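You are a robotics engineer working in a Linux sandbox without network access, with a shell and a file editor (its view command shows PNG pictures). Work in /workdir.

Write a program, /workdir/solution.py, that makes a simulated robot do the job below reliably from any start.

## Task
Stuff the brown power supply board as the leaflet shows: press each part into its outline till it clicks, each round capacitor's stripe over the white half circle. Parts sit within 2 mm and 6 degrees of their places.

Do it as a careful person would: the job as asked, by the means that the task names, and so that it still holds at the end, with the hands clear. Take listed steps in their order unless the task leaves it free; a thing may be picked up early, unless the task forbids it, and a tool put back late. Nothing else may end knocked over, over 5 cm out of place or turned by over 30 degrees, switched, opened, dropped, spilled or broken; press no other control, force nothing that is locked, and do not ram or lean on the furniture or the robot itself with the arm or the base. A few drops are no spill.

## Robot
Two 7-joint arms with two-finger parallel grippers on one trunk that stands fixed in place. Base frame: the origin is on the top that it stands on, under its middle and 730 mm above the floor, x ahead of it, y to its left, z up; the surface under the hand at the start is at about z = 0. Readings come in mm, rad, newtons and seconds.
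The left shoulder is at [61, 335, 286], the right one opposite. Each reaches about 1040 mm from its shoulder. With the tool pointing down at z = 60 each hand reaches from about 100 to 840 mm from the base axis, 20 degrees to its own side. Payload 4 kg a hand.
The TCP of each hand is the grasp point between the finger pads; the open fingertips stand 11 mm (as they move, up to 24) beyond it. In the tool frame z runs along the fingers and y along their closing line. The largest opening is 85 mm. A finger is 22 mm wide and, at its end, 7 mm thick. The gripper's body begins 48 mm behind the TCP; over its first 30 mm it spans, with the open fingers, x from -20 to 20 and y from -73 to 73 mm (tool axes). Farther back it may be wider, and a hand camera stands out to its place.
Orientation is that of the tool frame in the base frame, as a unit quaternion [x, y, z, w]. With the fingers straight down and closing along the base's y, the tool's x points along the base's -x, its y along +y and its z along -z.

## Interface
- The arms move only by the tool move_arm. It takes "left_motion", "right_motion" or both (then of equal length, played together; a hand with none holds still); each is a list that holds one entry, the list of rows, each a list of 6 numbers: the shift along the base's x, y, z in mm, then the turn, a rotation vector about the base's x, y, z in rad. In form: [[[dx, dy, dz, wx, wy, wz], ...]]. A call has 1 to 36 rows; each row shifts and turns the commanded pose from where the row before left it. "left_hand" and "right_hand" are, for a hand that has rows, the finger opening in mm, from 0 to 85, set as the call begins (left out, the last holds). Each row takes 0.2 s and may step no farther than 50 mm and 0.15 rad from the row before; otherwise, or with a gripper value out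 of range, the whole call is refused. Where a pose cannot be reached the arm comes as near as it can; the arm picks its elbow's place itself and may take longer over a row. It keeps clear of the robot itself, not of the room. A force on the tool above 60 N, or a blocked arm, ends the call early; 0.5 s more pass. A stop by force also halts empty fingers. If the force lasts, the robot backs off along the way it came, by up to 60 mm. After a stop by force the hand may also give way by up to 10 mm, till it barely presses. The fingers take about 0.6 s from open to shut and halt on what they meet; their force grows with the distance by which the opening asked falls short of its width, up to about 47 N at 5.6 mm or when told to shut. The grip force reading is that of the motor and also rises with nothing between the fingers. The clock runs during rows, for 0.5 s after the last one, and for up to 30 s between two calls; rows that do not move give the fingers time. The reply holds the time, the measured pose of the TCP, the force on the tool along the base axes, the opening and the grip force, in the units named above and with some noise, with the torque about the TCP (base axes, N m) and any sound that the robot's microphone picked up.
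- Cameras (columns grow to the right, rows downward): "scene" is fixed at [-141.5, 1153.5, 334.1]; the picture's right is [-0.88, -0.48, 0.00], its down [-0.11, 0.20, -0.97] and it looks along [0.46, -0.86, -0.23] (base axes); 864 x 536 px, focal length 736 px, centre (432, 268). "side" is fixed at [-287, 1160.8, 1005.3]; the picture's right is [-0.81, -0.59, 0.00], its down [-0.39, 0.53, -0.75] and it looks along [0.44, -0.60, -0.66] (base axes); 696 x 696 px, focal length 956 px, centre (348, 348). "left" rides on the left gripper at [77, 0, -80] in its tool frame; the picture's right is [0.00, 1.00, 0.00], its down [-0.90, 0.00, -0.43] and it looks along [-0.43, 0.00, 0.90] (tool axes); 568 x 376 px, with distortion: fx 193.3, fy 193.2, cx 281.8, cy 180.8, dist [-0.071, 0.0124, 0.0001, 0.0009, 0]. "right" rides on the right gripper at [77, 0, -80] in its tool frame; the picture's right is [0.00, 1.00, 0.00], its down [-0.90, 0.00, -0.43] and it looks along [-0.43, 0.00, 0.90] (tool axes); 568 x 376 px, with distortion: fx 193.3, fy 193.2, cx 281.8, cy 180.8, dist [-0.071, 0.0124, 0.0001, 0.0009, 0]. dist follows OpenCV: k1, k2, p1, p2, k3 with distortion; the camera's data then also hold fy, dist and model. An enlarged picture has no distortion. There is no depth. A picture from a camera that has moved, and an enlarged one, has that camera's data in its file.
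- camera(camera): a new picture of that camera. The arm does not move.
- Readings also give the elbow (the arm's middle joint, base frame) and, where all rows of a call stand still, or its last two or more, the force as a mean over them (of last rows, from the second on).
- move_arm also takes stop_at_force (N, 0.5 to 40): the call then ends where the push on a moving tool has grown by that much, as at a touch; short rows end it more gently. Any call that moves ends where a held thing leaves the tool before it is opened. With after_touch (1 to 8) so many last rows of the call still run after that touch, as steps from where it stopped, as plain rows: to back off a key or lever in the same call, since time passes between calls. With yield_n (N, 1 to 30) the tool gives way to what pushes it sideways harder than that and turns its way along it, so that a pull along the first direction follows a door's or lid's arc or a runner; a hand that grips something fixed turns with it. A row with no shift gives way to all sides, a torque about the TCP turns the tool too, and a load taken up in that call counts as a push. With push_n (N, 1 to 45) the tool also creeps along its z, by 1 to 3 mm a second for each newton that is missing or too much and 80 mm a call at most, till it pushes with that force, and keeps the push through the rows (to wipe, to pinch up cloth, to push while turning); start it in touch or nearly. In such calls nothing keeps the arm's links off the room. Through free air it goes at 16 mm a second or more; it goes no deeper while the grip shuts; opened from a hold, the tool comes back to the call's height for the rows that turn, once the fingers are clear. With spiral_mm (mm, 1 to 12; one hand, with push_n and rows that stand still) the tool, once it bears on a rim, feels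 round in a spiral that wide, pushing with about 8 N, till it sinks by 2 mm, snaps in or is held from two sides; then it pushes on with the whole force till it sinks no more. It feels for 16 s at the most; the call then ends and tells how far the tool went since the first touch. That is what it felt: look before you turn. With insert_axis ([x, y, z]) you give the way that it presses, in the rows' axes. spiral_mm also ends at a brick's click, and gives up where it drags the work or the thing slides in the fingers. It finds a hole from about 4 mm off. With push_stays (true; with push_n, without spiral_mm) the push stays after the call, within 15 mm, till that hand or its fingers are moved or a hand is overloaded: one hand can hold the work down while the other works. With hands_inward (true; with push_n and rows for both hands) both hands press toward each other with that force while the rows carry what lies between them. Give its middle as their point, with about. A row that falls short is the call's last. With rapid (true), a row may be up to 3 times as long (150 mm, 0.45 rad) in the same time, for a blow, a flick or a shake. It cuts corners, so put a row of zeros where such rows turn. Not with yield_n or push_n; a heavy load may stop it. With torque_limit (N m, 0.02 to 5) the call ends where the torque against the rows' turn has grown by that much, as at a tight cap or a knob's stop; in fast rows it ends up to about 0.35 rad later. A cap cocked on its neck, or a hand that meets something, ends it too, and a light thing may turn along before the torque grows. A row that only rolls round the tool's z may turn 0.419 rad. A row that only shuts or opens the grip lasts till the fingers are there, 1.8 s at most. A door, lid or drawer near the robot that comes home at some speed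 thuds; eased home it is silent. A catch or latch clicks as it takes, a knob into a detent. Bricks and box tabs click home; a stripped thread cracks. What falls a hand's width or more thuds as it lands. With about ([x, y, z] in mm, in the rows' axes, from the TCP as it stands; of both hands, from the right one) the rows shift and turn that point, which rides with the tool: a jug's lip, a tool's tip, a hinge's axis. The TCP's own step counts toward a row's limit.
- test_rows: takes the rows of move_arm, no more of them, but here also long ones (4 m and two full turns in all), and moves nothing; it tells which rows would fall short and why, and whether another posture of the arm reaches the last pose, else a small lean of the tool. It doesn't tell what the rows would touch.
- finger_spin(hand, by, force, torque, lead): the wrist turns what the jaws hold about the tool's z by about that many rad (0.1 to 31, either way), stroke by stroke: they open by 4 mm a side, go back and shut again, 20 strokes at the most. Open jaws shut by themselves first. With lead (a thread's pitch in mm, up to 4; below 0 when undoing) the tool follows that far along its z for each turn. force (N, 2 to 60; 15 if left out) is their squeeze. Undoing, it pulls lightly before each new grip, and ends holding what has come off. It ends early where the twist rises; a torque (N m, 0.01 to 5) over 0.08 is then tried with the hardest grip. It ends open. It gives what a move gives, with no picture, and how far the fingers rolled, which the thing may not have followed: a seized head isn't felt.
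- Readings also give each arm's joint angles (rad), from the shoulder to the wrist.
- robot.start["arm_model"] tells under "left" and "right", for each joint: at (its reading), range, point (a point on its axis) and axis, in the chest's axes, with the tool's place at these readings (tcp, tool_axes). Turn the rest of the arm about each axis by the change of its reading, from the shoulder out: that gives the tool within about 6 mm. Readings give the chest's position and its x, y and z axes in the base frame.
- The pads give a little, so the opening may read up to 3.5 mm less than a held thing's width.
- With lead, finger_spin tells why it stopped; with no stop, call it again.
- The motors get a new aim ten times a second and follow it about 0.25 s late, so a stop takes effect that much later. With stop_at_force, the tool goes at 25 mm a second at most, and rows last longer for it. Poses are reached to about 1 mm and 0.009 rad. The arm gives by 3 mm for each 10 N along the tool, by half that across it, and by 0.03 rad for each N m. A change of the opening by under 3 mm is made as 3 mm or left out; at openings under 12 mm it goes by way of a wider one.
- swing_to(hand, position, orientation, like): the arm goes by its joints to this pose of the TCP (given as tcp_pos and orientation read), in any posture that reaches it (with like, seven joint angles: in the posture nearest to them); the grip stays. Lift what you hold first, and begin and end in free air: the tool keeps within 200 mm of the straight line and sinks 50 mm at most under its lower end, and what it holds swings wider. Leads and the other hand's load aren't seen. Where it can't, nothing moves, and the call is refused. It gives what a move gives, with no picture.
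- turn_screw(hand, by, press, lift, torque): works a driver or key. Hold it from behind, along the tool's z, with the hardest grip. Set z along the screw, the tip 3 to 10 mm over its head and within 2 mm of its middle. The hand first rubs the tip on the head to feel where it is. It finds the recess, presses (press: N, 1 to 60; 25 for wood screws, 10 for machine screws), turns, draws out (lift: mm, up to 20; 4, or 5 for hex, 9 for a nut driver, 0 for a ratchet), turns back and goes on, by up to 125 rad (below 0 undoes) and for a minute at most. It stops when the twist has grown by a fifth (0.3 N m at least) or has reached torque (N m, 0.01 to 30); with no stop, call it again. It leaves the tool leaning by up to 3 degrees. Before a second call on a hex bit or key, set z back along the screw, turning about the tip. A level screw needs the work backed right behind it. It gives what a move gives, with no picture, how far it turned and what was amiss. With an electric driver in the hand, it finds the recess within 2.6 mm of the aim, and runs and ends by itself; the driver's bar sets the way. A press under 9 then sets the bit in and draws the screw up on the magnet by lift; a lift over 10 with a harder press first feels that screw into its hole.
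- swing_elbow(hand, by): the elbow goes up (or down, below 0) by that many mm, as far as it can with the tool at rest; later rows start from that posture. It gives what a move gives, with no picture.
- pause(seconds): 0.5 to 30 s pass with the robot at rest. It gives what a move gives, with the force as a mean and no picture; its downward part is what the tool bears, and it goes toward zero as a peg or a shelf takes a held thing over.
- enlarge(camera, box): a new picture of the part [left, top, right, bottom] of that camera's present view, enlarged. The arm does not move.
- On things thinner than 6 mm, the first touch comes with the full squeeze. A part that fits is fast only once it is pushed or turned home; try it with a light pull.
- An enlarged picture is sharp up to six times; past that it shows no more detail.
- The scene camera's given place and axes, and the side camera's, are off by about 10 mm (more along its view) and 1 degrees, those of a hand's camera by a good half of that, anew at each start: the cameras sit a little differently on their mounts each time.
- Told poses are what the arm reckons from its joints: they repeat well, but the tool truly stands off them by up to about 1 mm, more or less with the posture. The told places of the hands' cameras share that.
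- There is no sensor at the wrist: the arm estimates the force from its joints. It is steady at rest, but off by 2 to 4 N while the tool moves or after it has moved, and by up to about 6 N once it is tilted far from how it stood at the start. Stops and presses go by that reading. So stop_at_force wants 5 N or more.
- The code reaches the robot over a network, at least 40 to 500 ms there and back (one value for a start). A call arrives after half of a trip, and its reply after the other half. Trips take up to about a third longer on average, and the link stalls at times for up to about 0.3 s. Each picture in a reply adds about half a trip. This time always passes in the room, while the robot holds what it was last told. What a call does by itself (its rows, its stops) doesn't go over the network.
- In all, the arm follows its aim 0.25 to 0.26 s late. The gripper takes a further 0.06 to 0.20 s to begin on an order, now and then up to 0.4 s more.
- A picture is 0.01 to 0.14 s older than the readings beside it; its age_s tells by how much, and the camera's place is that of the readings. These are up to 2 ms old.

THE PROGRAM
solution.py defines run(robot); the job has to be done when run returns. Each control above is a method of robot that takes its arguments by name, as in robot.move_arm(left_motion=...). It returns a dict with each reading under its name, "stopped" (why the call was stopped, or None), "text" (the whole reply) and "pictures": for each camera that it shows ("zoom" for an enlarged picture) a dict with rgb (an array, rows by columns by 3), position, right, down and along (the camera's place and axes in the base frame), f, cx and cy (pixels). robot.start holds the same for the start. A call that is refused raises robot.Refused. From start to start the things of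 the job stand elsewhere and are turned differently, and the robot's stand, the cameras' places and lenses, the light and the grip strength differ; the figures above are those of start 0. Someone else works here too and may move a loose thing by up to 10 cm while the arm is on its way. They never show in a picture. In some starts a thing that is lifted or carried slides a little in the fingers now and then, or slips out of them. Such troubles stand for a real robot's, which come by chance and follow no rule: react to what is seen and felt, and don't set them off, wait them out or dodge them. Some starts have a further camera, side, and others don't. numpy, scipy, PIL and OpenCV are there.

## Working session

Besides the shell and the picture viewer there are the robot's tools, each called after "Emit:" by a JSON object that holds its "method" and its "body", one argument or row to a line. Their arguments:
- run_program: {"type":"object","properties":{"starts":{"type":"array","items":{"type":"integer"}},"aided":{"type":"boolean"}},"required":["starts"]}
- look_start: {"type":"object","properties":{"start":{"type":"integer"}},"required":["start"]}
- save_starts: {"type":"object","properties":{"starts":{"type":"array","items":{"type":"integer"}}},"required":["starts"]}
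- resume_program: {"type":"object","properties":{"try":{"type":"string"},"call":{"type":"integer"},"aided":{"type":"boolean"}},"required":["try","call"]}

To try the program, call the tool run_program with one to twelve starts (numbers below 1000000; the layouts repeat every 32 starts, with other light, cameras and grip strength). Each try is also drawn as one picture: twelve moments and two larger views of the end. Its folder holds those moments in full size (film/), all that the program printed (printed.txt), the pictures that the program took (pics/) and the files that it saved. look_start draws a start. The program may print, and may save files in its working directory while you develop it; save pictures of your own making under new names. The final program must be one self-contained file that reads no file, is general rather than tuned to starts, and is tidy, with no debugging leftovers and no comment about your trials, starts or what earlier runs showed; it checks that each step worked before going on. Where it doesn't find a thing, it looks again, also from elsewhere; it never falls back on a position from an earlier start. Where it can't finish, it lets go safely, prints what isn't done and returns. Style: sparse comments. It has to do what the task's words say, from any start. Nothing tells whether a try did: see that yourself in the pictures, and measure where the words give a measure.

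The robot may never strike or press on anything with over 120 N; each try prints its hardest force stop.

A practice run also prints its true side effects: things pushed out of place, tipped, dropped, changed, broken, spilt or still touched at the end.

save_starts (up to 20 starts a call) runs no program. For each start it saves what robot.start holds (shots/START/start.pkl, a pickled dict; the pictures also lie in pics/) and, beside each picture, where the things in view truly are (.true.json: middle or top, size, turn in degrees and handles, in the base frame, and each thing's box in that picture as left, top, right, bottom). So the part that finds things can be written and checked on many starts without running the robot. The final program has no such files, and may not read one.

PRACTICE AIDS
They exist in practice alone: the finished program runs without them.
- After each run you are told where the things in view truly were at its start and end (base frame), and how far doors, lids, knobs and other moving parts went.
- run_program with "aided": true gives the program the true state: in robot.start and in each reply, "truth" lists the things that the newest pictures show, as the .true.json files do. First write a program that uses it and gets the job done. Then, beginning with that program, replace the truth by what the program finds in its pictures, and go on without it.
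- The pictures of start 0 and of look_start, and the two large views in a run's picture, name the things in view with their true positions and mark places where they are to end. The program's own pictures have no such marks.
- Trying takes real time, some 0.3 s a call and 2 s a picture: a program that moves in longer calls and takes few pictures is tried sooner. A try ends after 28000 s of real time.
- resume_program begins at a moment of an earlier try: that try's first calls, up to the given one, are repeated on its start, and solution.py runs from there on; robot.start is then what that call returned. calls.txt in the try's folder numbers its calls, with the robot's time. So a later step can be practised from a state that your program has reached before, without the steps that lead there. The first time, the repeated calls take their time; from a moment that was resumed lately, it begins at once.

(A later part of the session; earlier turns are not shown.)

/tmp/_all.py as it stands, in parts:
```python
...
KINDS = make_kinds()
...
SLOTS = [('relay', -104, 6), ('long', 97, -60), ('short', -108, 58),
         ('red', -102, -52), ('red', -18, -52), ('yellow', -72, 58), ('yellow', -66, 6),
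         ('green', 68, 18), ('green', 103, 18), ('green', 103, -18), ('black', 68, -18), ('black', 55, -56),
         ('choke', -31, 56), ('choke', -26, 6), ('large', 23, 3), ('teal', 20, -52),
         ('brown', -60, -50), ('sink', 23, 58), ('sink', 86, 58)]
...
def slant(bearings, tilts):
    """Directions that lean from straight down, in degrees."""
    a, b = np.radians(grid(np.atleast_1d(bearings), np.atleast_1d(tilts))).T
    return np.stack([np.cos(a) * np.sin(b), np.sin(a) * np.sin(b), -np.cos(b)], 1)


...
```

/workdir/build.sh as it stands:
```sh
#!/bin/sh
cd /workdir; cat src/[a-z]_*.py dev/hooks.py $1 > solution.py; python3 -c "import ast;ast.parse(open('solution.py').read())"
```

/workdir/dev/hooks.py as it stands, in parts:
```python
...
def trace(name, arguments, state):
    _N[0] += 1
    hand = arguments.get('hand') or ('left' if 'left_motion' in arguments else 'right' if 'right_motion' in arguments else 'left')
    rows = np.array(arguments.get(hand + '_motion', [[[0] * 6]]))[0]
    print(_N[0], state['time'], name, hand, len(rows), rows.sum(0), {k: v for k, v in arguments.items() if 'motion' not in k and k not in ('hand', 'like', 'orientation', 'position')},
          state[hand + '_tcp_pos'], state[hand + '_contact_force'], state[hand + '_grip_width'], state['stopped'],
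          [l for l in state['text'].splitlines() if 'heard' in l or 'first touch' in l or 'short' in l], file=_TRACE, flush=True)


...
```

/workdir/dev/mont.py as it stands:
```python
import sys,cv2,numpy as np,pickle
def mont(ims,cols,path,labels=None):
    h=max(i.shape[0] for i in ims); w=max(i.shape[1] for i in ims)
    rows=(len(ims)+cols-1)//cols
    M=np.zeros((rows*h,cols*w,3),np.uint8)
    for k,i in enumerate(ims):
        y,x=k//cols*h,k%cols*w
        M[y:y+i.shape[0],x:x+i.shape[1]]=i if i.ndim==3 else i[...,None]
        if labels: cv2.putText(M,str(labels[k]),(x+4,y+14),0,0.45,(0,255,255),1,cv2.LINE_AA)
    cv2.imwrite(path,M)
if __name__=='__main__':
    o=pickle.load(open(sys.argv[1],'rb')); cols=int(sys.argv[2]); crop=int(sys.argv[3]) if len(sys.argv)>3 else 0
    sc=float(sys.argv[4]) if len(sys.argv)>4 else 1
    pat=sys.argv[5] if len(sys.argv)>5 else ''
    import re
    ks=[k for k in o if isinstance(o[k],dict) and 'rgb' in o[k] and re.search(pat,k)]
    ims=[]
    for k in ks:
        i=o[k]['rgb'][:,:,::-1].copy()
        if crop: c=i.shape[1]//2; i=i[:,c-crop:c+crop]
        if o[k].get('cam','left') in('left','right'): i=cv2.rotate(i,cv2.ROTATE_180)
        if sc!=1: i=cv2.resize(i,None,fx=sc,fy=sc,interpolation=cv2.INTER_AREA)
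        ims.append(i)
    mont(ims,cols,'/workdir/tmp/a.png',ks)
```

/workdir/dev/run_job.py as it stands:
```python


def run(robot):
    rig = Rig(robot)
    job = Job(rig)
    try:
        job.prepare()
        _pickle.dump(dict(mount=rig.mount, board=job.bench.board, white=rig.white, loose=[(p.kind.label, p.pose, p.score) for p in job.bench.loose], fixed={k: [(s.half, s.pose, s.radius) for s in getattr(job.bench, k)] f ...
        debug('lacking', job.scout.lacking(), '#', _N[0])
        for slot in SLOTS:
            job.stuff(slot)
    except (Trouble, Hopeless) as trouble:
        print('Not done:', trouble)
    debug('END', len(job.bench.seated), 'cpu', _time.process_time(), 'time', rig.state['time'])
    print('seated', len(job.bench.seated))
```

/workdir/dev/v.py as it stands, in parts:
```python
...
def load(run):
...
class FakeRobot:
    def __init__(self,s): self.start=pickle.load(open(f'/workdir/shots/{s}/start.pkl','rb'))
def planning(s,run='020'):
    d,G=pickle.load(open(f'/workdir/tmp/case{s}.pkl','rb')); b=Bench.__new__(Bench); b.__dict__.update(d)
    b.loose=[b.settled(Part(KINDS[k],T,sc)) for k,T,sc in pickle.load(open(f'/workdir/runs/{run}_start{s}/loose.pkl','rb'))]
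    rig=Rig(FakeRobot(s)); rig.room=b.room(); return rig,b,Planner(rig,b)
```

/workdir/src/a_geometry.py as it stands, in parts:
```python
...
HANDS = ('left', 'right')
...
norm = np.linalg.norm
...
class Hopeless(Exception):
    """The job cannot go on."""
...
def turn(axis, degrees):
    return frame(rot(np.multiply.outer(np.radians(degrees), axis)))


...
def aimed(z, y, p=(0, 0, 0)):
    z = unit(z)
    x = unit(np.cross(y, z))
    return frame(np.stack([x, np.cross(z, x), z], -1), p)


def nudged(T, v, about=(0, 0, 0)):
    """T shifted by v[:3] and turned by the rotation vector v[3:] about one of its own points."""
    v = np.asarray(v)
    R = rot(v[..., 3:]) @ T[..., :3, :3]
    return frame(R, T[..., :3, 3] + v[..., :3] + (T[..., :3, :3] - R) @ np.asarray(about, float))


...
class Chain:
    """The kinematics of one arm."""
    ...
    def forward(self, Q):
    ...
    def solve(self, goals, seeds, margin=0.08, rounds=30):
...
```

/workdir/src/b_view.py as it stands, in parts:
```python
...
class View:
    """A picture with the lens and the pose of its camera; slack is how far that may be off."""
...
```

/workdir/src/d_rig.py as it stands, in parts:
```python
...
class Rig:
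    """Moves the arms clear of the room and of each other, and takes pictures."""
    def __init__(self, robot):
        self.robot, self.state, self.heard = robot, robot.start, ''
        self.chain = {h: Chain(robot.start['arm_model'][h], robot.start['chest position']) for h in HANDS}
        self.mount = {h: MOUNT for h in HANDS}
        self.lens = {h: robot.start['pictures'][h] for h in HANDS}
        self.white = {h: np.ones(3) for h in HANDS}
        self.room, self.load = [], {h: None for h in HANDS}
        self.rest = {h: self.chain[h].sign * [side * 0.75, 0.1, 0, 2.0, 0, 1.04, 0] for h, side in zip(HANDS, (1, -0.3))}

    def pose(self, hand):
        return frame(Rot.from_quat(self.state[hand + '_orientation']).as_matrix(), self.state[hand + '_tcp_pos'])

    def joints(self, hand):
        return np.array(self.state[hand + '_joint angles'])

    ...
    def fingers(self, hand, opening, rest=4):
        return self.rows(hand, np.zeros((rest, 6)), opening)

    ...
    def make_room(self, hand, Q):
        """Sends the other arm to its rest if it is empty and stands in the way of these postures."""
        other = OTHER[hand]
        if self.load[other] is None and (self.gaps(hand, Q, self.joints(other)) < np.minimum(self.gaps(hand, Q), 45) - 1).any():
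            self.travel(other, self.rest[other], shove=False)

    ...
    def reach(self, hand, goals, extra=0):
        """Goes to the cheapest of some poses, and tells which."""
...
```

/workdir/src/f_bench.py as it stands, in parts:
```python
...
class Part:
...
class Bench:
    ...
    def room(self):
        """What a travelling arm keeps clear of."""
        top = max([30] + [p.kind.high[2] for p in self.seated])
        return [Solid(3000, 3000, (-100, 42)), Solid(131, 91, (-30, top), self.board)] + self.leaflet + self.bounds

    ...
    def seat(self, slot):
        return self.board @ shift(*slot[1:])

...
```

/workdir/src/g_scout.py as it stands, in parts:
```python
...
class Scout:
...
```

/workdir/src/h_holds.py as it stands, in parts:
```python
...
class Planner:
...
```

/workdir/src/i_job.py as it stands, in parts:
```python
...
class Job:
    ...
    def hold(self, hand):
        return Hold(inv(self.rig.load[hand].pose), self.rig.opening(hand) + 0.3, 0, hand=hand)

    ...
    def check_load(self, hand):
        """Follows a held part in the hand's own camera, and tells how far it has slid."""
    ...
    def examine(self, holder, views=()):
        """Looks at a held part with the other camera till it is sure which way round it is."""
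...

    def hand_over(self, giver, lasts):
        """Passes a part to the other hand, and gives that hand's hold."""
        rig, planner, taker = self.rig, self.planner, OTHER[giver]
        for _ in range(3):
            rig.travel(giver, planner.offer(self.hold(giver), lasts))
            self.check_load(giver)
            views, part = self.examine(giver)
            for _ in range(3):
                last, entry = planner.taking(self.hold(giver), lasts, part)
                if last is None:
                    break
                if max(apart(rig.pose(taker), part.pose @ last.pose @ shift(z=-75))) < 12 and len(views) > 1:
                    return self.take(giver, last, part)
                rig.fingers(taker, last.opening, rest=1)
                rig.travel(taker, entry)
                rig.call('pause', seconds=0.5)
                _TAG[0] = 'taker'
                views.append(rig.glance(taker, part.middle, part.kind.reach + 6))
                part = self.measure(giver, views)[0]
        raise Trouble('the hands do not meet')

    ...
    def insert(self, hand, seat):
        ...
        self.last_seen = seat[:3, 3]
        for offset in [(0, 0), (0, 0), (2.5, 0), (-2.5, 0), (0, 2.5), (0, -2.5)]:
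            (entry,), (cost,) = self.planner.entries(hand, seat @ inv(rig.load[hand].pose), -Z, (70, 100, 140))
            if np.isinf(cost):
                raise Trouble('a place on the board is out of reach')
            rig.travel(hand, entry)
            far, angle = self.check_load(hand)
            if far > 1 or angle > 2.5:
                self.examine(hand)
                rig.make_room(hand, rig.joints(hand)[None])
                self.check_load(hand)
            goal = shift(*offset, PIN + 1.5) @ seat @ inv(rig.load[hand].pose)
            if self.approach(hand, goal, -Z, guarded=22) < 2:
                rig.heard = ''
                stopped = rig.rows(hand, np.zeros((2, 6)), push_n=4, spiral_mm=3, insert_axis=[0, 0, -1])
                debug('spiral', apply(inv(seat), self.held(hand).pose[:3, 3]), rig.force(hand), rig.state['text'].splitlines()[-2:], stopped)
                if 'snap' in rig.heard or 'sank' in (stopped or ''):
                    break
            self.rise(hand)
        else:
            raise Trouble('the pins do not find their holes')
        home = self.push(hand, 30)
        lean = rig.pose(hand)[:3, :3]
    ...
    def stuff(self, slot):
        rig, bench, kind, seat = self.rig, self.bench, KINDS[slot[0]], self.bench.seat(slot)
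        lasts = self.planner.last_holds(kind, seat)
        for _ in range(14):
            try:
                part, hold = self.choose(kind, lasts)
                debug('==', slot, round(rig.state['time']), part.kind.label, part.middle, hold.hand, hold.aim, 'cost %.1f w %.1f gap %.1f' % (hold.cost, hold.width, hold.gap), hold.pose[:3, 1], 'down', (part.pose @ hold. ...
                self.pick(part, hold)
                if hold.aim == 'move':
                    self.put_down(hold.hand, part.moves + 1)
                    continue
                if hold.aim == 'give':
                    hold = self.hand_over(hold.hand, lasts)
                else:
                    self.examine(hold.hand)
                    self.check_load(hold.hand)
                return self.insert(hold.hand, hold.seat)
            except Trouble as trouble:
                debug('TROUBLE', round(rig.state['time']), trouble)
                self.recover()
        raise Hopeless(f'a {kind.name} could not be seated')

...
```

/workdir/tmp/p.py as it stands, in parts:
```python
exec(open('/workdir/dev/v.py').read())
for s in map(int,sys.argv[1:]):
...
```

```bash
cd /workdir && cat > dev/mock.py <<'EOF'
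exec(open('/workdir/dev/v.py').read())
_TAG=['']
def trace(*a): pass
def keep(*a): pass
def versus(*a): return ''
VERB=os.environ.get('V')
def debug(*a):
    if VERB or a[0] in ('==','TROUBLE','stand','recover'): print(*a,flush=True)
class Mock:
    class Refused(Exception): pass
    def __init__(self,s):
        self.start=pickle.load(open(f'/workdir/shots/{s}/start.pkl','rb')); self.st=dict(self.start); self.st.setdefault('stopped',None); self.width=20; self.t=0
        self.chain={h:Chain(self.start['arm_model'][h],self.start['chest position']) for h in HANDS}; self.worst=99
    def put(self,h,q):
        T=self.chain[h].forward(q)[0][0]; self.st=dict(self.st)
        self.st.update({h+'_joint angles':list(q),h+'_tcp_pos':list(T[:3,3]),h+'_orientation':list(Rot.from_matrix(T[:3,:3]).as_quat())})
    def out(self,dt,stopped=None,text=''):
        self.t+=dt; self.st=dict(self.st,time=self.t,stopped=stopped,text=text); return self.st
    def swing_to(self,hand,position,orientation,like): self.put(hand,np.array(like)); return self.out(3)
    def pause(self,seconds): return self.out(seconds)
    def move_arm(self,**k):
        h='left' if 'left_motion' in k else 'right'; q=np.array(self.st[h+'_joint angles']); T=self.chain[h].forward(q)[0][0]; rows=k[h+'_motion'][0]
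        assert 1<=len(rows)<=36
        for r in rows:
            assert norm(r[:3])<=50 and norm(r[3:])<=.15,r
            T=nudged(T,r); q,ok=self.chain[h].solve(T,q,margin=0.0); q=q[0]
            if not ok[0]: print('   falls short',h,T[:3,3],q)
        self.put(h,q)
        if h+'_hand' in k: self.st[h+'_grip_width']=k[h+'_hand'] or self.width
        if 'spiral_mm' in k: return self.out(5,'it sank','heard: snap')
        return self.out(.2*len(rows)+.5)
def run_mock(s):
    rig,b,pl=planning(s); m=Mock(s); rig=Rig(m); job=Job(rig); rig.room=b.room(); job.bench=b; job.scout=Scout(rig,b); job.planner=Planner(rig,b); job.last_seen=b.board[:3,3]
    def glance(hand,place,reach):
        v=View(None,1,(0,0),rig.pose(hand)@rig.mount[hand]); v.tool=rig.pose(hand); return v
    rig.glance=glance
    b.track=lambda views,part,*a,**k:[Part(part.kind,part.pose,1.0)]
    g=job.grip
    def grip(hand,width): m.width=width-.3; return g(hand,width)
    job.grip=grip
    def revisit(part): b.loose.append(part)
    job.revisit=revisit
    def search(kind,near): raise Hopeless('missing')
    job.scout.search=search
    for slot in SLOTS:
        try: job.stuff(slot)
        except Hopeless as e: print('HOPELESS',e); b.seated.append(Part(KINDS[slot[0]],b.seat(slot)))
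    print('done',s,'time',round(m.t),'cpu',round(time.process_time()))
if __name__=='__main__':
    for s in map(int,sys.argv[1:]): run_mock(s)
EOF
export OMP_NUM_THREADS=1 OPENBLAS_NUM_THREADS=1; timeout 550 python3 dev/mock.py 0 2>&1 | cut -c1-200
```

```text
== ('relay', -104, 6) 0 relay [472.88 386.22   8.21] left give cost 2.4 w 19.0 gap 4.5 [1. 0. 0.] down [ 0.02 -0.   -1.  ]
== ('long', 97, -60) 63 long [498.77 636.15   5.13] left give cost 2.1 w 30.0 gap 4.5 [1. 0. 0.] down [-0.   -0.01 -1.  ]
== ('short', -108, 58) 129 short [471.14  92.49   5.17] right give cost 2.3 w 14.0 gap 4.5 [-1.  0.  0.] down [-0.02 -0.01 -1.  ]
== ('red', -102, -52) 190 red [571.66 509.7    5.77] left give cost 2.5 w 22.8 gap 4.5 [1. 0. 0.] down [-0.01  0.01 -1.  ]
== ('red', -18, -52) 256 red [476.28 248.94   5.81] left give cost 1.9 w 22.8 gap 4.5 [-1.  0.  0.] down [-0.02  0.   -1.  ]
== ('yellow', -72, 58) 323 yellow [156.68 608.61   6.14] left give cost 1.9 w 26.0 gap 4.5 [1. 0. 0.] down [ 0.01  0.   -1.  ]
== ('yellow', -66, 6) 386 yellow [ 45.98 122.17   6.11] right give cost 1.2 w 26.0 gap 4.5 [-1.  0.  0.] down [-0.01 -0.01 -1.  ]
== ('green', 68, 18) 446 green [183.68 122.47   7.99] right give cost 1.6 w 16.1 gap 4.5 [0.09 1.   0.  ] down [-0.  0. -1.]
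== ('green', 103, 18) 498 green [522.13 491.49   8.07] left give cost 1.6 w 16.1 gap 4.5 [0.08 1.   0.  ] down [-0. -0. -1.]
== ('green', 103, -18) 561 green [183.17 335.6    8.  ] right give cost 3.3 w 16.1 gap 2.5 [-0.34 -0.94 -0.  ] down [-0.05  0.36 -0.93]
== ('black', 68, -18) 618 black [306.69 117.79   6.31] left give cost 2.1 w 12.5 gap 4.5 [0.09 1.   0.  ] down [-0.  0. -1.]
== ('black', 55, -56) 682 black [660.16 -79.4    6.37] right give cost 4.3 w 12.6 gap 2.5 [ 0.53 -0.85 -0.  ] down [ 0.09  0.24 -0.97]
== ('choke', -31, 56) 737 choke [439.62 410.27   9.02] left give cost 2.5 w 25.0 gap 4.5 [-1.  0.  0.] down [-0.03 -0.01 -1.  ]
== ('choke', -26, 6) 803 choke [340.48 457.55  15.64] left move cost 4.5 w 18.8 gap 4.5 [-1.  0.  0.] down [-0.    0.03 -1.  ]
== ('choke', -26, 6) 831 choke [400. -60.  22.] right give cost 1.6 w 25.0 gap 4.5 [-1.  0.  0.] down [-0.  0. -1.]
== ('large', 23, 3) 898 large [146.43 224.11  19.35] right seat cost 0.6 w 29.0 gap 4.5 [0. 1. 0.] down [ 0.02  0.   -1.  ]
stand the left arm finds no free way
stand the left arm finds no free way
stand the left arm finds no free way
stand the left arm finds no free way
stand the left arm finds no free way
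stand the left arm finds no free way
TROUBLE 913 no camera gets a look at a part
== ('large', 23, 3) 922 large [400.   -60.    32.07] right seat cost 0.6 w 29.0 gap 4.5 [0. 1. 0.] down [-0.  0. -1.]
== ('teal', 20, -52) 956 teal [444.84 198.3    9.42] left give cost 1.9 w 21.0 gap 4.5 [-1.  0.  0.] down [-0.07 -0.04 -1.  ]
== ('brown', -60, -50) 1025 brown [426.44 247.45  12.54] left move cost 6.0 w 40.2 gap 4.5 [0. 0. 1.] down [-0.1  -0.01 -0.99]
== ('brown', -60, -50) 1053 brown [400.  -60.   25.5] right give cost 1.2 w 25.1 gap 4.5 [ 0. -1.  0.] down [ 0. -0. -1.]
== ('sink', 23, 58) 1114 sink [363.29 138.67   7.5 ] right give cost 2.5 w 40.0 gap 2.5 [1. 0. 0.] down [-0.5  -0.03 -0.87]
== ('sink', 86, 58) 1171 sink [165.37 505.98   7.56] left give cost 1.6 w 40.0 gap 4.5 [1. 0. 0.] down [ 0.06 -0.25 -0.97]
done 0 time 1238 cpu 28
```

```bash
cd /workdir && cat > dev/ed.py <<'EOF'
import os
os.chdir('/workdir')
def sub(f,a,b,n=1):
    f='src/'+[x for x in os.listdir('src') if x.startswith(f)][0] if '/' not in f else f
    s=open(f).read(); assert s.count(a)>=1,(f,a); assert n==0 or s.count(a)==1,('many',f,a); open(f,'w').write(s.replace(a,b))
EOF
python3 - <<'EOF'
exec(open('/workdir/dev/ed.py').read())
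sub('i_','''    def hand_over(self, giver, lasts):''','''    def show(self, hand):
        """Holds a part up between the arms and measures how it sits in the fingers."""
        ways = slant(90 if hand == 'right' else -90, [0, 25, 50])
        self.rig.reach(hand, (aimed(ways, X, [330, 0, 200])[:, None] @ turn(Z, range(0, 360, 30))).reshape(-1, 4, 4))
        self.check_load(hand)
        self.examine(hand)
        self.check_load(hand)

    def hand_over(self, giver, lasts):''')
sub('i_','''                    self.examine(hold.hand)
                    self.check_load(hold.hand)
''','''                    self.show(hold.hand)
''')
sub('i_','''                self.examine(hand)
                rig.make_room(hand, rig.joints(hand)[None])
                self.check_load(hand)
''','''                self.show(hand)
                continue
''')
EOF
export OMP_NUM_THREADS=1 OPENBLAS_NUM_THREADS=1; (timeout 550 python3 dev/mock.py 2 4 5 6 7 > tmp/o1.txt 2>&1 &  timeout 550 python3 dev/mock.py 8 9 11 12 0 > tmp/o2.txt 2>&1; wait); cat tmp/o1.txt tmp/o2.txt | grep -v -E "^==.*(give|seat) cost [0-3]\." | cut -c1-130 | head -120; ./build.sh dev/run_job.py
```

```text
== ('red', -102, -52) 172 red [433.61 258.24   5.87] left move cost 4.2 w 22.8 gap 4.5 [1. 0. 0.] down [-0.02 -0.01 -1.  ]
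== ('red', -18, -52) 261 red [378.79 520.29   5.89] left move cost 4.2 w 22.8 gap 4.5 [-1.  0.  0.] down [ 0.01 -0.02 -1.  ]
== ('black', 55, -56) 717 black [ 146.96 -290.41    6.41] left move cost 7.9 w 20.2 gap 4.5 [0. 0. 1.] down [-0.38 -0.33 -0.87]
stand the right arm finds no free way
done 2 time 1236 cpu 28
== ('relay', -104, 6) 0 relay [372.63 575.32   8.14] left move cost 6.7 w 20.0 gap 4.5 [-0.  0. -1.] down [ 0.01 -0.01 -1.  ]
== ('long', 97, -60) 85 long [148.28 243.47   5.07] right move cost 4.7 w 30.0 gap 4.5 [1. 0. 0.] down [-0.19  0.18 -0.97]
== ('green', 103, -18) 608 green [458.31 554.98   8.06] left move cost 4.4 w 16.1 gap 4.5 [0.07 1.   0.  ] down [ 0. -0. -1.]
== ('black', 55, -56) 762 black [333.24 111.2    6.28] left move cost 8.0 w 20.2 gap 2.5 [ 0.  0. -1.] down [-0.05 -0.08 -1.  ]
== ('choke', -26, 6) 921 choke [315.47 400.33  15.79] right move cost 4.8 w 25.0 gap 4.5 [1. 0. 0.] down [-0.01  0.26 -0.97]
done 4 time 1283 cpu 70
== ('relay', -104, 6) 0 relay [428.82 475.     8.17] left move cost 4.1 w 19.0 gap 4.5 [1. 0. 0.] down [ 0.02  0.01 -1.  ]
== ('red', -102, -52) 203 red [572.87 652.85   5.74] left move cost 4.2 w 22.8 gap 4.5 [-1.  0.  0.] down [ 0.    0.01 -1.  ]
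== ('red', -18, -52) 297 red [114.04 493.19   5.74] left move cost 5.1 w 22.8 gap 4.5 [1. 0. 0.] down [-0.01 -0.5  -0.87]
== ('yellow', -72, 58) 382 yellow [464.31 361.31   6.5 ] left move cost 4.0 w 26.0 gap 4.5 [-1.  0.  0.] down [-0.02 -0.03 -1.  ]
== ('yellow', -66, 6) 476 yellow [591.45 594.51   6.34] left move cost 6.4 w 20.0 gap 4.5 [ 0.  0. -1.] down [ 0.08 -0.25 -0.97]
== ('black', 55, -56) 823 black [160.77 367.35   6.3 ] right give cost 4.3 w 12.6 gap 4.5 [0.08 1.   0.  ] down [-0.32  0.39 -0.87
== ('choke', -31, 56) 878 choke [473.53 307.34   9.03] left move cost 4.0 w 25.0 gap 4.5 [1. 0. 0.] down [ 0.02  0.   -1.  ]
== ('choke', -26, 6) 972 choke [518.03 732.11   9.05] left give cost 4.0 w 22.0 gap 4.5 [-1.  0.  0.] down [ 0.03 -0.01 -1.  ]
stand the right arm finds no free way
stand the right arm finds no free way
stand the right arm finds no free way
== ('teal', 20, -52) 1085 teal [181.69 312.72   9.41] right move cost 5.3 w 21.0 gap 4.5 [-1. -0.  0.] down [ 0.22  0.67 -0.71]
== ('sink', 86, 58) 1283 sink [194.13 443.4    7.5 ] right move cost 4.8 w 40.0 gap 4.5 [1. 0. 0.] down [-0.13  0.22 -0.97]
   falls short right [190.69 449.05  90.7 ] [ 1.33  1.41  0.04  0.03 -0.22  1.5  -2.36]
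   falls short right [190.69 449.05 109.02] [ 1.33  1.39  0.09  0.03 -0.27  1.52 -2.37]
   falls short right [190.69 449.05 127.34] [ 1.33  1.36  0.17  0.03 -0.35  1.54 -2.37]
   falls short right [190.69 449.05 145.66] [ 1.34  1.34  0.28  0.03 -0.46  1.56 -2.37]
   falls short right [190.69 449.05 145.66] [ 1.34  1.34  0.4   0.03 -0.59  1.56 -2.37]
done 5 time 1369 cpu 107
== ('relay', -104, 6) 0 relay [451.14 519.08   8.17] left move cost 4.3 w 19.0 gap 4.5 [-1.  0.  0.] down [-0.   -0.02 -1.  ]
== ('green', 103, -18) 550 green [153.84 368.08   7.98] left move cost 5.6 w 16.0 gap 4.5 [-0.14  0.99  0.  ] down [-0.1  -0.7  -0
done 6 time 1190 cpu 139
== ('relay', -104, 6) 0 relay [451.55 548.54   9.7 ] left move cost 4.0 w 16.0 gap 4.5 [0. 1. 0.] down [ 0.01  0.02 -1.  ]
== ('short', -108, 58) 148 short [86.11 -3.    5.11] right move cost 5.0 w 14.0 gap 4.5 [-1. -0.  0.] down [-0.5  -0.02 -0.87]
== ('red', -102, -52) 231 red [410.42 751.09   5.79] left move cost 4.2 w 22.8 gap 4.5 [1. 0. 0.] down [ 0.01  0.01 -1.  ]
== ('yellow', -66, 6) 436 yellow [ 95.68 589.85   6.23] left move cost 4.3 w 26.0 gap 4.5 [1. 0. 0.] down [ 0.13 -0.22 -0.97]
== ('choke', -31, 56) 826 choke [346.11 747.62   9.01] left give cost 4.1 w 22.0 gap 4.5 [1. 0. 0.] down [ 0.01  0.04 -1.  ]
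== ('choke', -26, 6) 892 choke [187.28 477.77   9.05] left move cost 4.4 w 25.0 gap 4.5 [-1. -0.  0.] down [-0.22 -0.14 -0.97]
== ('large', 23, 3) 984 large [167.32 300.15  19.13] left give cost 4.0 w 28.0 gap 4.5 [0. 1. 0.] down [-0.27  0.65 -0.71]
done 7 time 1289 cpu 187
== ('relay', -104, 6) 0 relay [203.18 412.77   8.09] left move cost 4.9 w 19.0 gap 4.5 [-1. -0.  0.] down [-0.5  -0.06 -0.87]
HOPELESS missing
== ('yellow', -66, 6) 339 yellow [589.58 561.8    6.51] left give cost 5.5 w 26.0 gap 4.5 [-1.  0.  0.] down [ 0.7   0.11 -0.71]
== ('green', 103, -18) 529 green [278.98 626.84   8.  ] left give cost 4.0 w 16.1 gap 2.5 [-0.21  0.98  0.  ] down [ 0.01 -0.36 -0
== ('choke', -26, 6) 791 choke [233.12 453.22  14.37] right move cost 12.2 w 25.5 gap 4.5 [-0.74 -0.67 -0.03] down [-0.1   0.49 -0
done 8 time 1181 cpu 37
== ('long', 97, -60) 63 long [175.53 438.73   5.07] left move cost 5.0 w 30.0 gap 4.5 [-1. -0.  0.] down [-0.49 -0.11 -0.87]
== ('short', -108, 58) 158 short [ 208.4  -189.06    5.24] left give cost 4.1 w 14.0 gap 4.5 [1. 0. 0.] down [ 0.01 -0.03 -1.  ]
== ('red', -18, -52) 296 red [ 78.5  553.74   5.79] left move cost 5.1 w 22.8 gap 4.5 [-1. -0.  0.] down [-0.5  -0.05 -0.87]
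== ('green', 103, -18) 629 green [305.16 169.67   8.  ] right move cost 6.5 w 30.2 gap 4.5 [-0.  0. -1.] down [-0. -0. -1.]
done 9 time 1271 cpu 66
== ('relay', -104, 6) 0 relay [203.45 610.62   8.2 ] left move cost 6.0 w 19.0 gap 1.3 [1. 0. 0.] down [ 0.02  0.01 -1.  ]
== ('long', 97, -60) 88 long [631.64 603.27   5.  ] left move cost 6.5 w 12.1 gap 4.5 [0. 0. 1.] down [-0.08 -0.24 -0.97]
== ('red', -102, -52) 245 red [397.47 768.22   5.89] left move cost 4.2 w 22.8 gap 4.5 [-1.  0.  0.] down [-0.01 -0.02 -1.  ]
== ('yellow', -66, 6) 456 yellow [212.19 415.06   6.64] left move cost 7.5 w 20.0 gap 4.5 [0. 0. 1.] down [-0.46 -0.2  -0.87]
== ('black', 55, -56) 780 black [256.91 270.5    6.29] right move cost 7.3 w 20.2 gap 4.5 [ 0.  0. -1.] down [ 0.02 -0.08 -1.  ]
== ('choke', -31, 56) 868 choke [448.24 475.14   9.02] left give cost 4.1 w 22.0 gap 4.5 [1. 0. 0.] down [ 0.02 -0.03 -1.  ]
== ('choke', -26, 6) 937 choke [161.79 724.3    9.02] left give cost 4.0 w 22.0 gap 4.5 [1. 0. 0.] down [ 0.04  0.01 -1.  ]
done 11 time 1286 cpu 94
== ('relay', -104, 6) 0 relay [150.23 509.42   8.32] left move cost 4.4 w 19.0 gap 4.5 [1. 0. 0.] down [-0.18 -0.18 -0.97]
== ('green', 103, -18) 593 green [164.63 234.21   8.1 ] right move cost 6.5 w 26.2 gap 4.5 [ 0.  0. -1.] down [-0.08  0.01 -1.  ]
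== ('teal', 20, -52) 997 teal [383.18 142.1    9.94] left give cost 4.1 w 18.0 gap 2.5 [-1.  0.  0.] down [ 0.07 -0.25 -0.97]
== ('sink', 86, 58) 1209 sink [ 255.79 -218.15    7.51] left move cost 4.7 w 40.0 gap 2.5 [1. 0. 0.] down [ 0. -0. -1.]
done 12 time 1298 cpu 123
== ('black', 55, -56) 682 black [660.16 -79.4    6.37] right give cost 4.3 w 12.6 gap 2.5 [ 0.53 -0.85 -0.  ] down [ 0.09  0.24 -0
== ('choke', -26, 6) 803 choke [340.48 457.55  15.64] left move cost 4.5 w 18.8 gap 4.5 [-1.  0.  0.] down [-0.    0.03 -1.  ]
== ('brown', -60, -50) 1007 brown [426.44 247.45  12.54] left move cost 6.0 w 40.2 gap 4.5 [0. 0. 1.] down [-0.1  -0.01 -0.99]
done 0 time 1222 cpu 149
```

Emit:
{"method": "run_program", "body": {
  "starts": [0,2,4,5],
  "aided": true
}}

```text
start 0: the program ran to its end; ended at 2039 s after 946 calls; force stops 0; side effects: psu mains is still touched; picture: runs/021_start0/film.png
truly, at the start (base frame, mm): short white header middle [471.0, 91.0, 5.0], turned 161.0 degrees; long cream header middle [501.0, 638.0, 5.0], turned -60.0 degrees; blue relay middle [475.0, 388.0, 8.0], turned -77.0 degrees; yellow block capacitor middle [44.0, 121.0, 6.0], turned 131.0 degrees; yellow block capacitor middle [159.0, 610.0, 6.0], turned -60.0 degrees; red dipped capacitor middle [571.0, 512.0, 6.0], turned 27.0 degrees; red dipped capacitor middle [474.0, 250.0, 6.0], turned 77.0 degrees; black round capacitor middle [658.0, -79.0, 6.0], turned 160.0 degrees; black round capacitor middle [307.0, 121.0, 6.0], turned 84.0 degrees; green round capacitor middle [184.0, 338.0, 8.0], turned 54.0 degrees; green round capacitor middle [520.0, 492.0, 8.0], turned 177.0 degrees; green round capacitor middle [186.0, 123.0, 8.0], turned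 1.0 degrees; copper line choke middle [341.0, 456.0, 17.0], turned -172.0 degrees; copper line choke middle [438.0, 411.0, 9.0], turned 97.0 degrees; small teal transformer middle [444.0, 198.0, 10.0], turned 122.0 degrees; large yellow transformer middle [146.0, 224.0, 17.0], turned 108.0 degrees
truly, at the end (base frame, mm): short white header middle [401.0, -59.0, 85.0], turned 161.0 degrees; long cream header middle [261.0, 213.0, 34.0], turned -90.0 degrees; blue relay middle [327.0, 414.0, 36.0], turned -90.0 degrees; yellow block capacitor middle [44.0, 121.0, 6.0], turned 131.0 degrees; yellow block capacitor middle [159.0, 610.0, 6.0], turned -60.0 degrees; red dipped capacitor middle [571.0, 512.0, 6.0], turned 27.0 degrees; red dipped capacitor middle [474.0, 250.0, 6.0], turned 77.0 degrees; black round capacitor middle [307.0, 121.0, 6.0], turned 84.0 degrees; green round capacitor middle [184.0, 338.0, 8.0], turned 54.0 degrees; green round capacitor middle [520.0, 492.0, 8.0], turned 177.0 degrees; green round capacitor middle [186.0, 123.0, 8.0], turned 1.0 degrees; copper line choke middle [341.0, 456.0, 17.0], turned -172.0 degrees; copper line choke middle [438.0, 411.0, 9.0], turned 97.0 degrees; small teal transformer middle [444.0, 198.0, 10.0], turned 122.0 degrees; large yellow transformer middle [146.0, 224.0, 17.0], turned 108.0 degrees; finned heat sink middle [365.0, 139.0, 8.0], turned -86.0 degrees
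Not done: a short white header was not found
seated 2

start 2: the program ran to its end; ended at 1912 s after 1017 calls; force stops 0; side effects: psu mains is still touched; picture: runs/021_start2/film.png
truly, at the start (base frame, mm): short white header middle [397.0, -9.0, 5.0], turned 99.0 degrees; long cream header middle [450.0, 329.0, 5.0], turned 4.0 degrees; blue relay middle [195.0, 537.0, 8.0], turned -165.0 degrees; yellow block capacitor middle [135.0, 106.0, 6.0], turned 119.0 degrees; yellow block capacitor middle [394.0, 59.0, 6.0], turned -171.0 degrees; red dipped capacitor middle [379.0, 518.0, 6.0], turned 176.0 degrees; red dipped capacitor middle [431.0, 258.0, 6.0], turned 112.0 degrees; black round capacitor middle [145.0, -289.0, 6.0], turned 133.0 degrees; black round capacitor middle [382.0, -286.0, 6.0], turned 11.0 degrees; green round capacitor middle [464.0, 141.0, 8.0], turned -146.0 degrees; green round capacitor middle [202.0, 273.0, 8.0], turned -123.0 degrees; green round capacitor middle [306.0, -276.0, 8.0], turned -99.0 degrees; copper line choke middle [526.0, 410.0, 9.0], turned 53.0 degrees; copper line choke middle [300.0, 558.0, 9.0], turned 38.0 degrees; small teal transformer middle [551.0, -177.0, 10.0], turned 29.0 degrees; large yellow transformer middle [314.0, 22.0, 17.0], turned 19.0 degrees
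truly, at the end (base frame, mm): short white header middle [380.0, -40.0, 78.0], turned -107.0 degrees; long cream header middle [261.0, 113.0, 34.0], turned -90.0 degrees; blue relay middle [327.0, 314.0, 36.0], turned -90.0 degrees; yellow block capacitor middle [135.0, 106.0, 6.0], turned 119.0 degrees; yellow block capacitor middle [394.0, 59.0, 6.0], turned -171.0 degrees; red dipped capacitor middle [379.0, 518.0, 6.0], turned 176.0 degrees; red dipped capacitor middle [431.0, 258.0, 6.0], turned 112.0 degrees; black round capacitor middle [145.0, -289.0, 6.0], turned 133.0 degrees; black round capacitor middle [382.0, -286.0, 6.0], turned 11.0 degrees; green round capacitor middle [464.0, 141.0, 8.0], turned -146.0 degrees; green round capacitor middle [202.0, 273.0, 8.0], turned -123.0 degrees; green round capacitor middle [306.0, -276.0, 8.0], turned -99.0 degrees; copper line choke middle [526.0, 410.0, 9.0], turned 53.0 degrees; copper line choke middle [300.0, 558.0, 9.0], turned 38.0 degrees; small teal transformer middle [551.0, -177.0, 10.0], turned 29.0 degrees; large yellow transformer middle [314.0, 22.0, 17.0], turned 19.0 degrees
Not done: a short white header was not found
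seated 2

start 4: the program ran to its end; ended at 2066 s after 1093 calls; force stops 0; side effects: psu mains is still touched; picture: runs/021_start4/film.png
truly, at the start (base frame, mm): short white header middle [284.0, 40.0, 5.0], turned 125.0 degrees; long cream header middle [150.0, 242.0, 5.0], turned -135.0 degrees; blue relay middle [372.0, 579.0, 8.0], turned 7.0 degrees; yellow block capacitor middle [267.0, -22.0, 6.0], turned -41.0 degrees; yellow block capacitor middle [387.0, 172.0, 7.0], turned -91.0 degrees; red dipped capacitor middle [285.0, 628.0, 6.0], turned 107.0 degrees; red dipped capacitor middle [415.0, 642.0, 6.0], turned -171.0 degrees; black round capacitor middle [121.0, -120.0, 6.0], turned -141.0 degrees; black round capacitor middle [335.0, 111.0, 6.0], turned -35.0 degrees; green round capacitor middle [457.0, 554.0, 8.0], turned -134.0 degrees; green round capacitor middle [98.0, 205.0, 8.0], turned -82.0 degrees; green round capacitor middle [401.0, -213.0, 8.0], turned -89.0 degrees; copper line choke middle [315.0, 403.0, 14.0], turned 0.0 degrees; copper line choke middle [420.0, 239.0, 9.0], turned -6.0 degrees; small teal transformer middle [115.0, -44.0, 10.0], turned -83.0 degrees; large yellow transformer middle [595.0, -117.0, 17.0], turned -160.0 degrees
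truly, at the end (base frame, mm): short white header middle [380.0, 20.0, 78.0], turned 47.0 degrees; long cream header middle [211.0, 163.0, 34.0], turned 91.0 degrees; blue relay middle [277.0, 364.0, 36.0], turned -90.0 degrees; yellow block capacitor middle [267.0, -22.0, 6.0], turned -41.0 degrees; yellow block capacitor middle [387.0, 172.0, 7.0], turned -91.0 degrees; red dipped capacitor middle [285.0, 628.0, 6.0], turned 107.0 degrees; red dipped capacitor middle [415.0, 642.0, 6.0], turned -171.0 degrees; black round capacitor middle [121.0, -120.0, 6.0], turned -141.0 degrees; black round capacitor middle [335.0, 111.0, 6.0], turned -35.0 degrees; green round capacitor middle [457.0, 554.0, 8.0], turned -134.0 degrees; green round capacitor middle [98.0, 205.0, 8.0], turned -82.0 degrees; green round capacitor middle [401.0, -213.0, 8.0], turned -89.0 degrees; copper line choke middle [315.0, 403.0, 14.0], turned 0.0 degrees; copper line choke middle [420.0, 239.0, 9.0], turned -6.0 degrees; small teal transformer middle [115.0, -44.0, 10.0], turned -83.0 degrees; large yellow transformer middle [595.0, -117.0, 17.0], turned -160.0 degrees
Not done: a short white header was not found
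seated 2

start 5: the program ran to its end; ended at 2972 s after 1704 calls; force stops 0; side effects: none; picture: runs/021_start5/film.png
truly, at the start (base frame, mm): short white header middle [98.0, 129.0, 5.0], turned 178.0 degrees; long cream header middle [259.0, 769.0, 5.0], turned 7.0 degrees; blue relay middle [431.0, 476.0, 8.0], turned -66.0 degrees; yellow block capacitor middle [464.0, 359.0, 6.0], turned 171.0 degrees; yellow block capacitor middle [594.0, 595.0, 6.0], turned -67.0 degrees; red dipped capacitor middle [575.0, 652.0, 6.0], turned -102.0 degrees; red dipped capacitor middle [114.0, 495.0, 6.0], turned -2.0 degrees; black round capacitor middle [417.0, 260.0, 6.0], turned -106.0 degrees; black round capacitor middle [159.0, 369.0, 6.0], turned 130.0 degrees; green round capacitor middle [369.0, 741.0, 8.0], turned -97.0 degrees; green round capacitor middle [148.0, 557.0, 8.0], turned 85.0 degrees; green round capacitor middle [420.0, -52.0, 12.0], turned -127.0 degrees; copper line choke middle [520.0, 731.0, 9.0], turned -123.0 degrees; copper line choke middle [475.0, 307.0, 9.0], turned -82.0 degrees; small teal transformer middle [182.0, 315.0, 10.0], turned -18.0 degrees; large yellow transformer middle [313.0, 188.0, 17.0], turned 157.0 degrees
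truly, at the end (base frame, mm): short white header middle [334.0, 17.0, 21.0], turned -133.0 degrees; long cream header middle [261.0, 313.0, 34.0], turned 90.0 degrees; blue relay middle [327.0, 514.0, 36.0], turned -90.0 degrees; yellow block capacitor middle [464.0, 359.0, 6.0], turned 171.0 degrees; yellow block capacitor middle [594.0, 595.0, 6.0], turned -67.0 degrees; red dipped capacitor middle [575.0, 652.0, 6.0], turned -102.0 degrees; red dipped capacitor middle [114.0, 495.0, 6.0], turned -2.0 degrees; black round capacitor middle [417.0, 260.0, 6.0], turned -106.0 degrees; black round capacitor middle [159.0, 369.0, 6.0], turned 130.0 degrees; green round capacitor middle [369.0, 741.0, 8.0], turned -97.0 degrees; green round capacitor middle [148.0, 557.0, 8.0], turned 85.0 degrees; green round capacitor middle [420.0, -52.0, 12.0], turned -127.0 degrees; copper line choke middle [520.0, 731.0, 9.0], turned -123.0 degrees; copper line choke middle [475.0, 307.0, 9.0], turned -82.0 degrees; small teal transformer middle [182.0, 315.0, 10.0], turned -18.0 degrees; large yellow transformer middle [313.0, 188.0, 17.0], turned 157.0 degrees
Not done: a short white header was not found
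seated 2
```

```bash
cd /workdir; grep -v "^inspect clue" runs/021_start0/log.txt | cut -c1-220 | head -90
```

```text
adjust [117] rms 0.1147075641910191 [-1.59  1.71  6.38 -0.4   0.15 -0.14 -0.    0.    0.   -0.    0.   -0.    1.69  4.32  0.01 -0.    0.    0.44] [0. 0. 0. 0. 0. 0.]
adjust [117, 128, 128] rms 0.10494734292418495 [-2.95 -0.19  7.18 -0.27  0.13  0.16  0.    0.    0.   -0.   -0.   -0.   -1.07 -2.75  0.01 -0.2   0.05 -0.22] [0.07 0.07 0.23 0.03 0.02 0.02]
adjust [117, 128, 128, 54] rms 0.10684455438891216 [-3.27 -0.2   7.11 -0.32  0.26  0.45 -6.72  3.99  7.66  0.54  0.26 -1.46 -0.   -0.03  0.02 -0.03  0.01 -0.32] [0.07 0.08 0.24 0.01 0.01 0.02]
adjust [117, 128, 128, 54, 48, 72] rms 0.10620704360180891 [-3.29 -0.1   7.21 -0.32  0.24  0.42 -6.35  4.11  7.67  0.47  0.25 -1.5   0.18 -0.04 -0.12 -0.02 -0.01  0.03] [0.24 0.1  0.24 0.02 0.02 0.02]
pad [378.25  34.25   0.  ] 136.5 268.49999999999994 0.03863133732768521
pad [-224.    33.5    0. ] 138.00000000000006 270.00000000000006 0.03863133733711964
leaflet [108.72 204.56  -1.  ] 0.538578
stand the right arm finds no free way
stand the left arm finds no free way
stand the right arm finds no free way
stand the left arm finds no free way
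lacking [] # 365
== ('relay', -104, 6) 780 relay [472.96 386.66   8.29] left give cost 2.3 w 19.0 gap 4.5 [1. 0. 0.] down [ 0.03 -0.01 -1.  ]
hover score 1.13 [ 0.45 -0.06 -0.13] 0.4 #370 err [ 0.4 -1.   0.2]
approach left [-0.67 -0.2  -0.13] 0.24 [-0.6 -0.7  1.1] None
grip left 19.0 18.8 46.8 [-0.4 -0.4  0.7]
load left score 0.67 [2.1 0.7] [-1.51  0.14  1.41] #376 err [-1.2 -0.1 -0.8]
load left score 1.05 [1.3 0.3] [-0.95  0.02  0.82] #381 err [-0.9 -2.6  0.6]
measure left 1 score 0.86 lead 0.02 [ 0.35  1.35 -0.53] 1.5 #385 err [-0.5 -1.1  0.1]
measure left 2 score 0.77 lead 0.19 [-0.02  1.33  0.34] 0.5 #390 err [-0.8 -0.4  0.8]
measure left 3 score 0.79 lead 0.15 [0.6  0.95 0.22] 0.9 #396 err [-0.1 -0.1  0.5]
approach right [ 0.07 -0.52 -0.05] 0.32 [-1.1 -1.9  0. ] None
grip right 16.0 15.6 46.7 [-1.2 -2.4 -0.5]
load right score 0.95 [1.1 0.7] [-0.7   0.06  0.85] #404 err [-1.1 -0.2  0.8]
measure right 1 score 1.04 lead 0.06 [ 0.7  -0.06 -0.22] 1.5 #406 err [-0.4 -0.3  0.6]
measure right 2 score 0.94 lead 0.14 [ 0.35 -0.22 -0.35] 0.7 #411 err [-0.5 -0.6  0.5]
load right score 0.99 [0.9 0.4] [-0.39  0.13  0.78] #412 err [-1.5 -0.   0.8]
load right score 0.66 [0.6 0.7] [-0.29 -0.03  0.55] #416 err [-0.2  2.5 -1.4]
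approach right [-0.21 -0.63  0.58] 0.3 [-0.5 -1.3  1.3] None
spiral [-1.91  0.11  0.56] [-0.7 -0.5  1.3] ['chest axes: [[1.0, 0.0, 0.0], [0.0, 1.0, 0.0], [0.0, 0.0, 1.0]]', 'stopped in row 2 (right hand): it sank and bears again, or is held from two sides; the commanded pose is no
 push [ 0.1  0.3 -0.1] [-1.1 -1.4  2.5] None 
 push [ 0.1  0.5 -0.1] [-1.7 -3.4  5. ] None 
 push [ 0.1  0.5 -0.2] [-2.1 -4.6  7.5] None 
 push [ 0.1  0.5 -0.2] [-2.8 -6.5 10.8] None 
 push [ 0.1  0.5 -0.2] [-3.2 -7.6 12.8] None 
 push [ 0.1  0.5 -0.3] [-3.4 -9.1 15.1] None 
 push [ 0.1  0.5 -0.4] [ -4.2 -10.2  17.1] None 
 push [ 0.1  0.9 -0.8] [ -4.5 -11.2  19.3] None 
 push [ 0.2  0.9 -0.8] [ -4.9 -11.4  21.2] None 
 push [ 0.1  1.  -1. ] [ -4.6 -11.7  22.8] None 
 push [ 0.2  0.3 -2.3] [ -5.3 -14.5  25.8] None heard: snap
seated True score 1.19 [ 0.38  1.16 -0.47] 0.4 #434 err [ 0.3  0.7 -0.5]
== ('long', 97, -60) 934 long [498.26 636.38   5.11] left give cost 2.0 w 30.0 gap 4.5 [-1.  0. -0.] down [-0.   -0.01 -1.  ]
hover score 0.99 [ 0.17  0.12 -0.  ] 0.2 #438 err [-0.8 -0.5  0.1]
approach left [ 0.13 -0.05 -0.42] 0.33 [ 0.1 -1.2  0.3] None
grip left 30.0 30.0 47.0 [ 0.2 -1.1  0.6]
load left score 0.87 [0.8 0.8] [-0.56  0.04  0.64] #444 err [-0.  -0.8 -0.2]
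load left score 0.98 [0.1 0.5] [-0.08 -0.02  0.11] #449 err [-0.5 -0.9  0.5]
measure left 1 score 0.91 lead 0.31 [ 0.   -0.01  0.1 ] 0.7 #453 err [-0.1 -0.7  0.5]
measure left 2 score 0.79 lead 0.31 [0.15 0.07 0.25] 0.4 #459 err [ 0.  -0.6  0.6]
approach right [0.19 0.33 0.38] 0.32 [-1.2 -2.6 -0.2] None
grip right 10.0 9.6 46.9 [-0.4 -1.5  0.7]
load right score 0.44 [ 5.2 30.8] [-4.95  0.19 -1.62] #467 err [-1.6 -2.3  6. ]
measure right 1 score 0.14 lead 0.00 [ 2.09 -1.93 -0.41] 3.3 #469 err [ 0.6 -4.2  5.6]
TROUBLE 1004 a held part is not made out
load right score 0.73 [5.8 0.8] [ 4.28 -0.11  3.92] #473 err [-1.4 -0.2 -1.4]
approach right [-0.07  0.22 -8.77] 0.09 [ 0.7 -1.5 -0.4] stopped in row 7 (right hand): the force on the tool changed by as much as was asked; the commanded pose now lies on the row's line, as far along as the tool got
inspect revisit ['long'] [400.   -60.    23.07] long score 0.88 lead 0.45 3 [406.   -76.14  18.08] [0. 1. 0.] 1048
== ('long', 97, -60) 1048 long [406.   -76.14  18.08] left give cost 1.9 w 30.0 gap 4.5 [-1.  0.  0.] down [ 0.   -0.01 -1.  ]
hover score 1.08 [-0.31  0.4   0.02] 0.7 #495 err [-1.   0.2 -0.9]
approach left [-0.18 -0.03  0.02] 0.25 [-0.8 -1.3  0.9] None
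grip left 30.0 30.0 47.2 [-0.7 -1.3  1.1]
load left score 0.79 [0.3 1.1] [-0.28 -0.07  0.06] #501 err [-0.1  0.3 -0.2]
load left score 0.84 [0.1 0.2] [-0.05 -0.    0.  ] #503 err [-0.3  0.1 -1. ]
measure left 1 score 0.85 lead 0.19 [ 0.67 -0.59  0.39] 1.0 #507 err [ 0.  -0.4  0.4]
measure left 2 score 0.75 lead 0.23 [ 0.43 -0.49  1.  ] 2.1 #514 err [-0.1 -0.2  1.3]
approach right [ 0.36 -0.04  0.29] 0.2 [ 0.  -2.3  0.5] None
grip right 10.0 9.6 46.6 [-0.8 -2.   0.1]
load right score 0.37 [ 0.9 16.9] [0.31 0.14 0.85] #522 err [-1.1  0.3 -0. ]
measure right 1 score 0.14 lead 0.14 [ 0.03 -0.34 -0.  ] 0.6 #524 err [-1.  -0.1 -0. ]
TROUBLE 1114 a held part is not made out
load right score 0.60 [ 1.5 14.3] [-1.16 -0.31  0.97] #528 err [-1.3 -1.  -2. ]
approach right [ 0.51  0.49 -8.06] 0.22 [-1.1 -1.4  1. ] stopped in row 7 (right hand): the force on the tool changed by as much as was asked; the commanded pose now lies on the row's line, as far along as the tool got
inspect revisit ['long'] [400.   -60.    23.07] long score 0.68 lead 0.33 3 [387.41 -48.33  18.07] [0.   1.   0.01] 1154
== ('long', 97, -60) 1154 long [387.41 -48.33  18.07] left give cost 1.9 w 30.0 gap 4.5 [1. 0. 0.] down [-0.01 -0.   -1.  ]
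hover score 0.87 [-0.72  0.22  0.17] 0.1 #550 err [-1.4 -0.6 -0.8]
approach left [-0.25 -0.52  0.31] 0.49 [-0.2 -1.2  0.9] None
grip left 30.0 30.0 46.7 [ 0.1 -1.4  1.3]
load left score 0.78 [0.5 0.5] [-0.39 -0.13  0.24] #556 err [-1.6  0.5 -1.4]
load left score 0.88 [0.3 0.2] [-0.22 -0.11  0.2 ] #558 err [ 0.8 -1.3  0.1]
measure left 1 score 0.84 lead 0.20 [-0.21  0.35 -0.25] 1.3 #562 err [ 0.5 -0.9 -0.4]
measure left 2 score 0.72 lead 0.20 [-0.52  0.39  0.66] 1.2 #568 err [ 0.1 -0.8  0.6]
approach right [ 0.  -0.2 -0.4] 0.44 [-0.8 -2.4 -0.3] None
grip right 10.0 9.6 47.1 [-1.  -2.6 -0.2]
load right score 0.45 [0.2 0.2] [ 0.09  0.1  -0.2 ] #576 err [ 0.5 -0.6  1. ]
measure right 1 score 0.78 lead 0.32 [-0.38  0.21 -0.19] 2.2 #578 err [ 0.2 -0.4  0.8]
load right score 0.45 [0.2 0.4] [ 0.06  0.21 -0.07] #579 err [ 0.4 -0.6  0.9]
load right score 0.45 [ 1.  23.8] [ 0.41 -0.07  0.92] #583 err [ 0.1 -0.6 -0.4]
load right score 0.81 [0.1 1.5] [-0.1   0.    0.03] #585 err [ 0.2 -1.8  0.4]
measure right 1 score 0.31 lead 0.02 [ 0.27 -0.34 -0.7 ] 1.6 #590 err [ 0.4 -1.6 -0.6]
```

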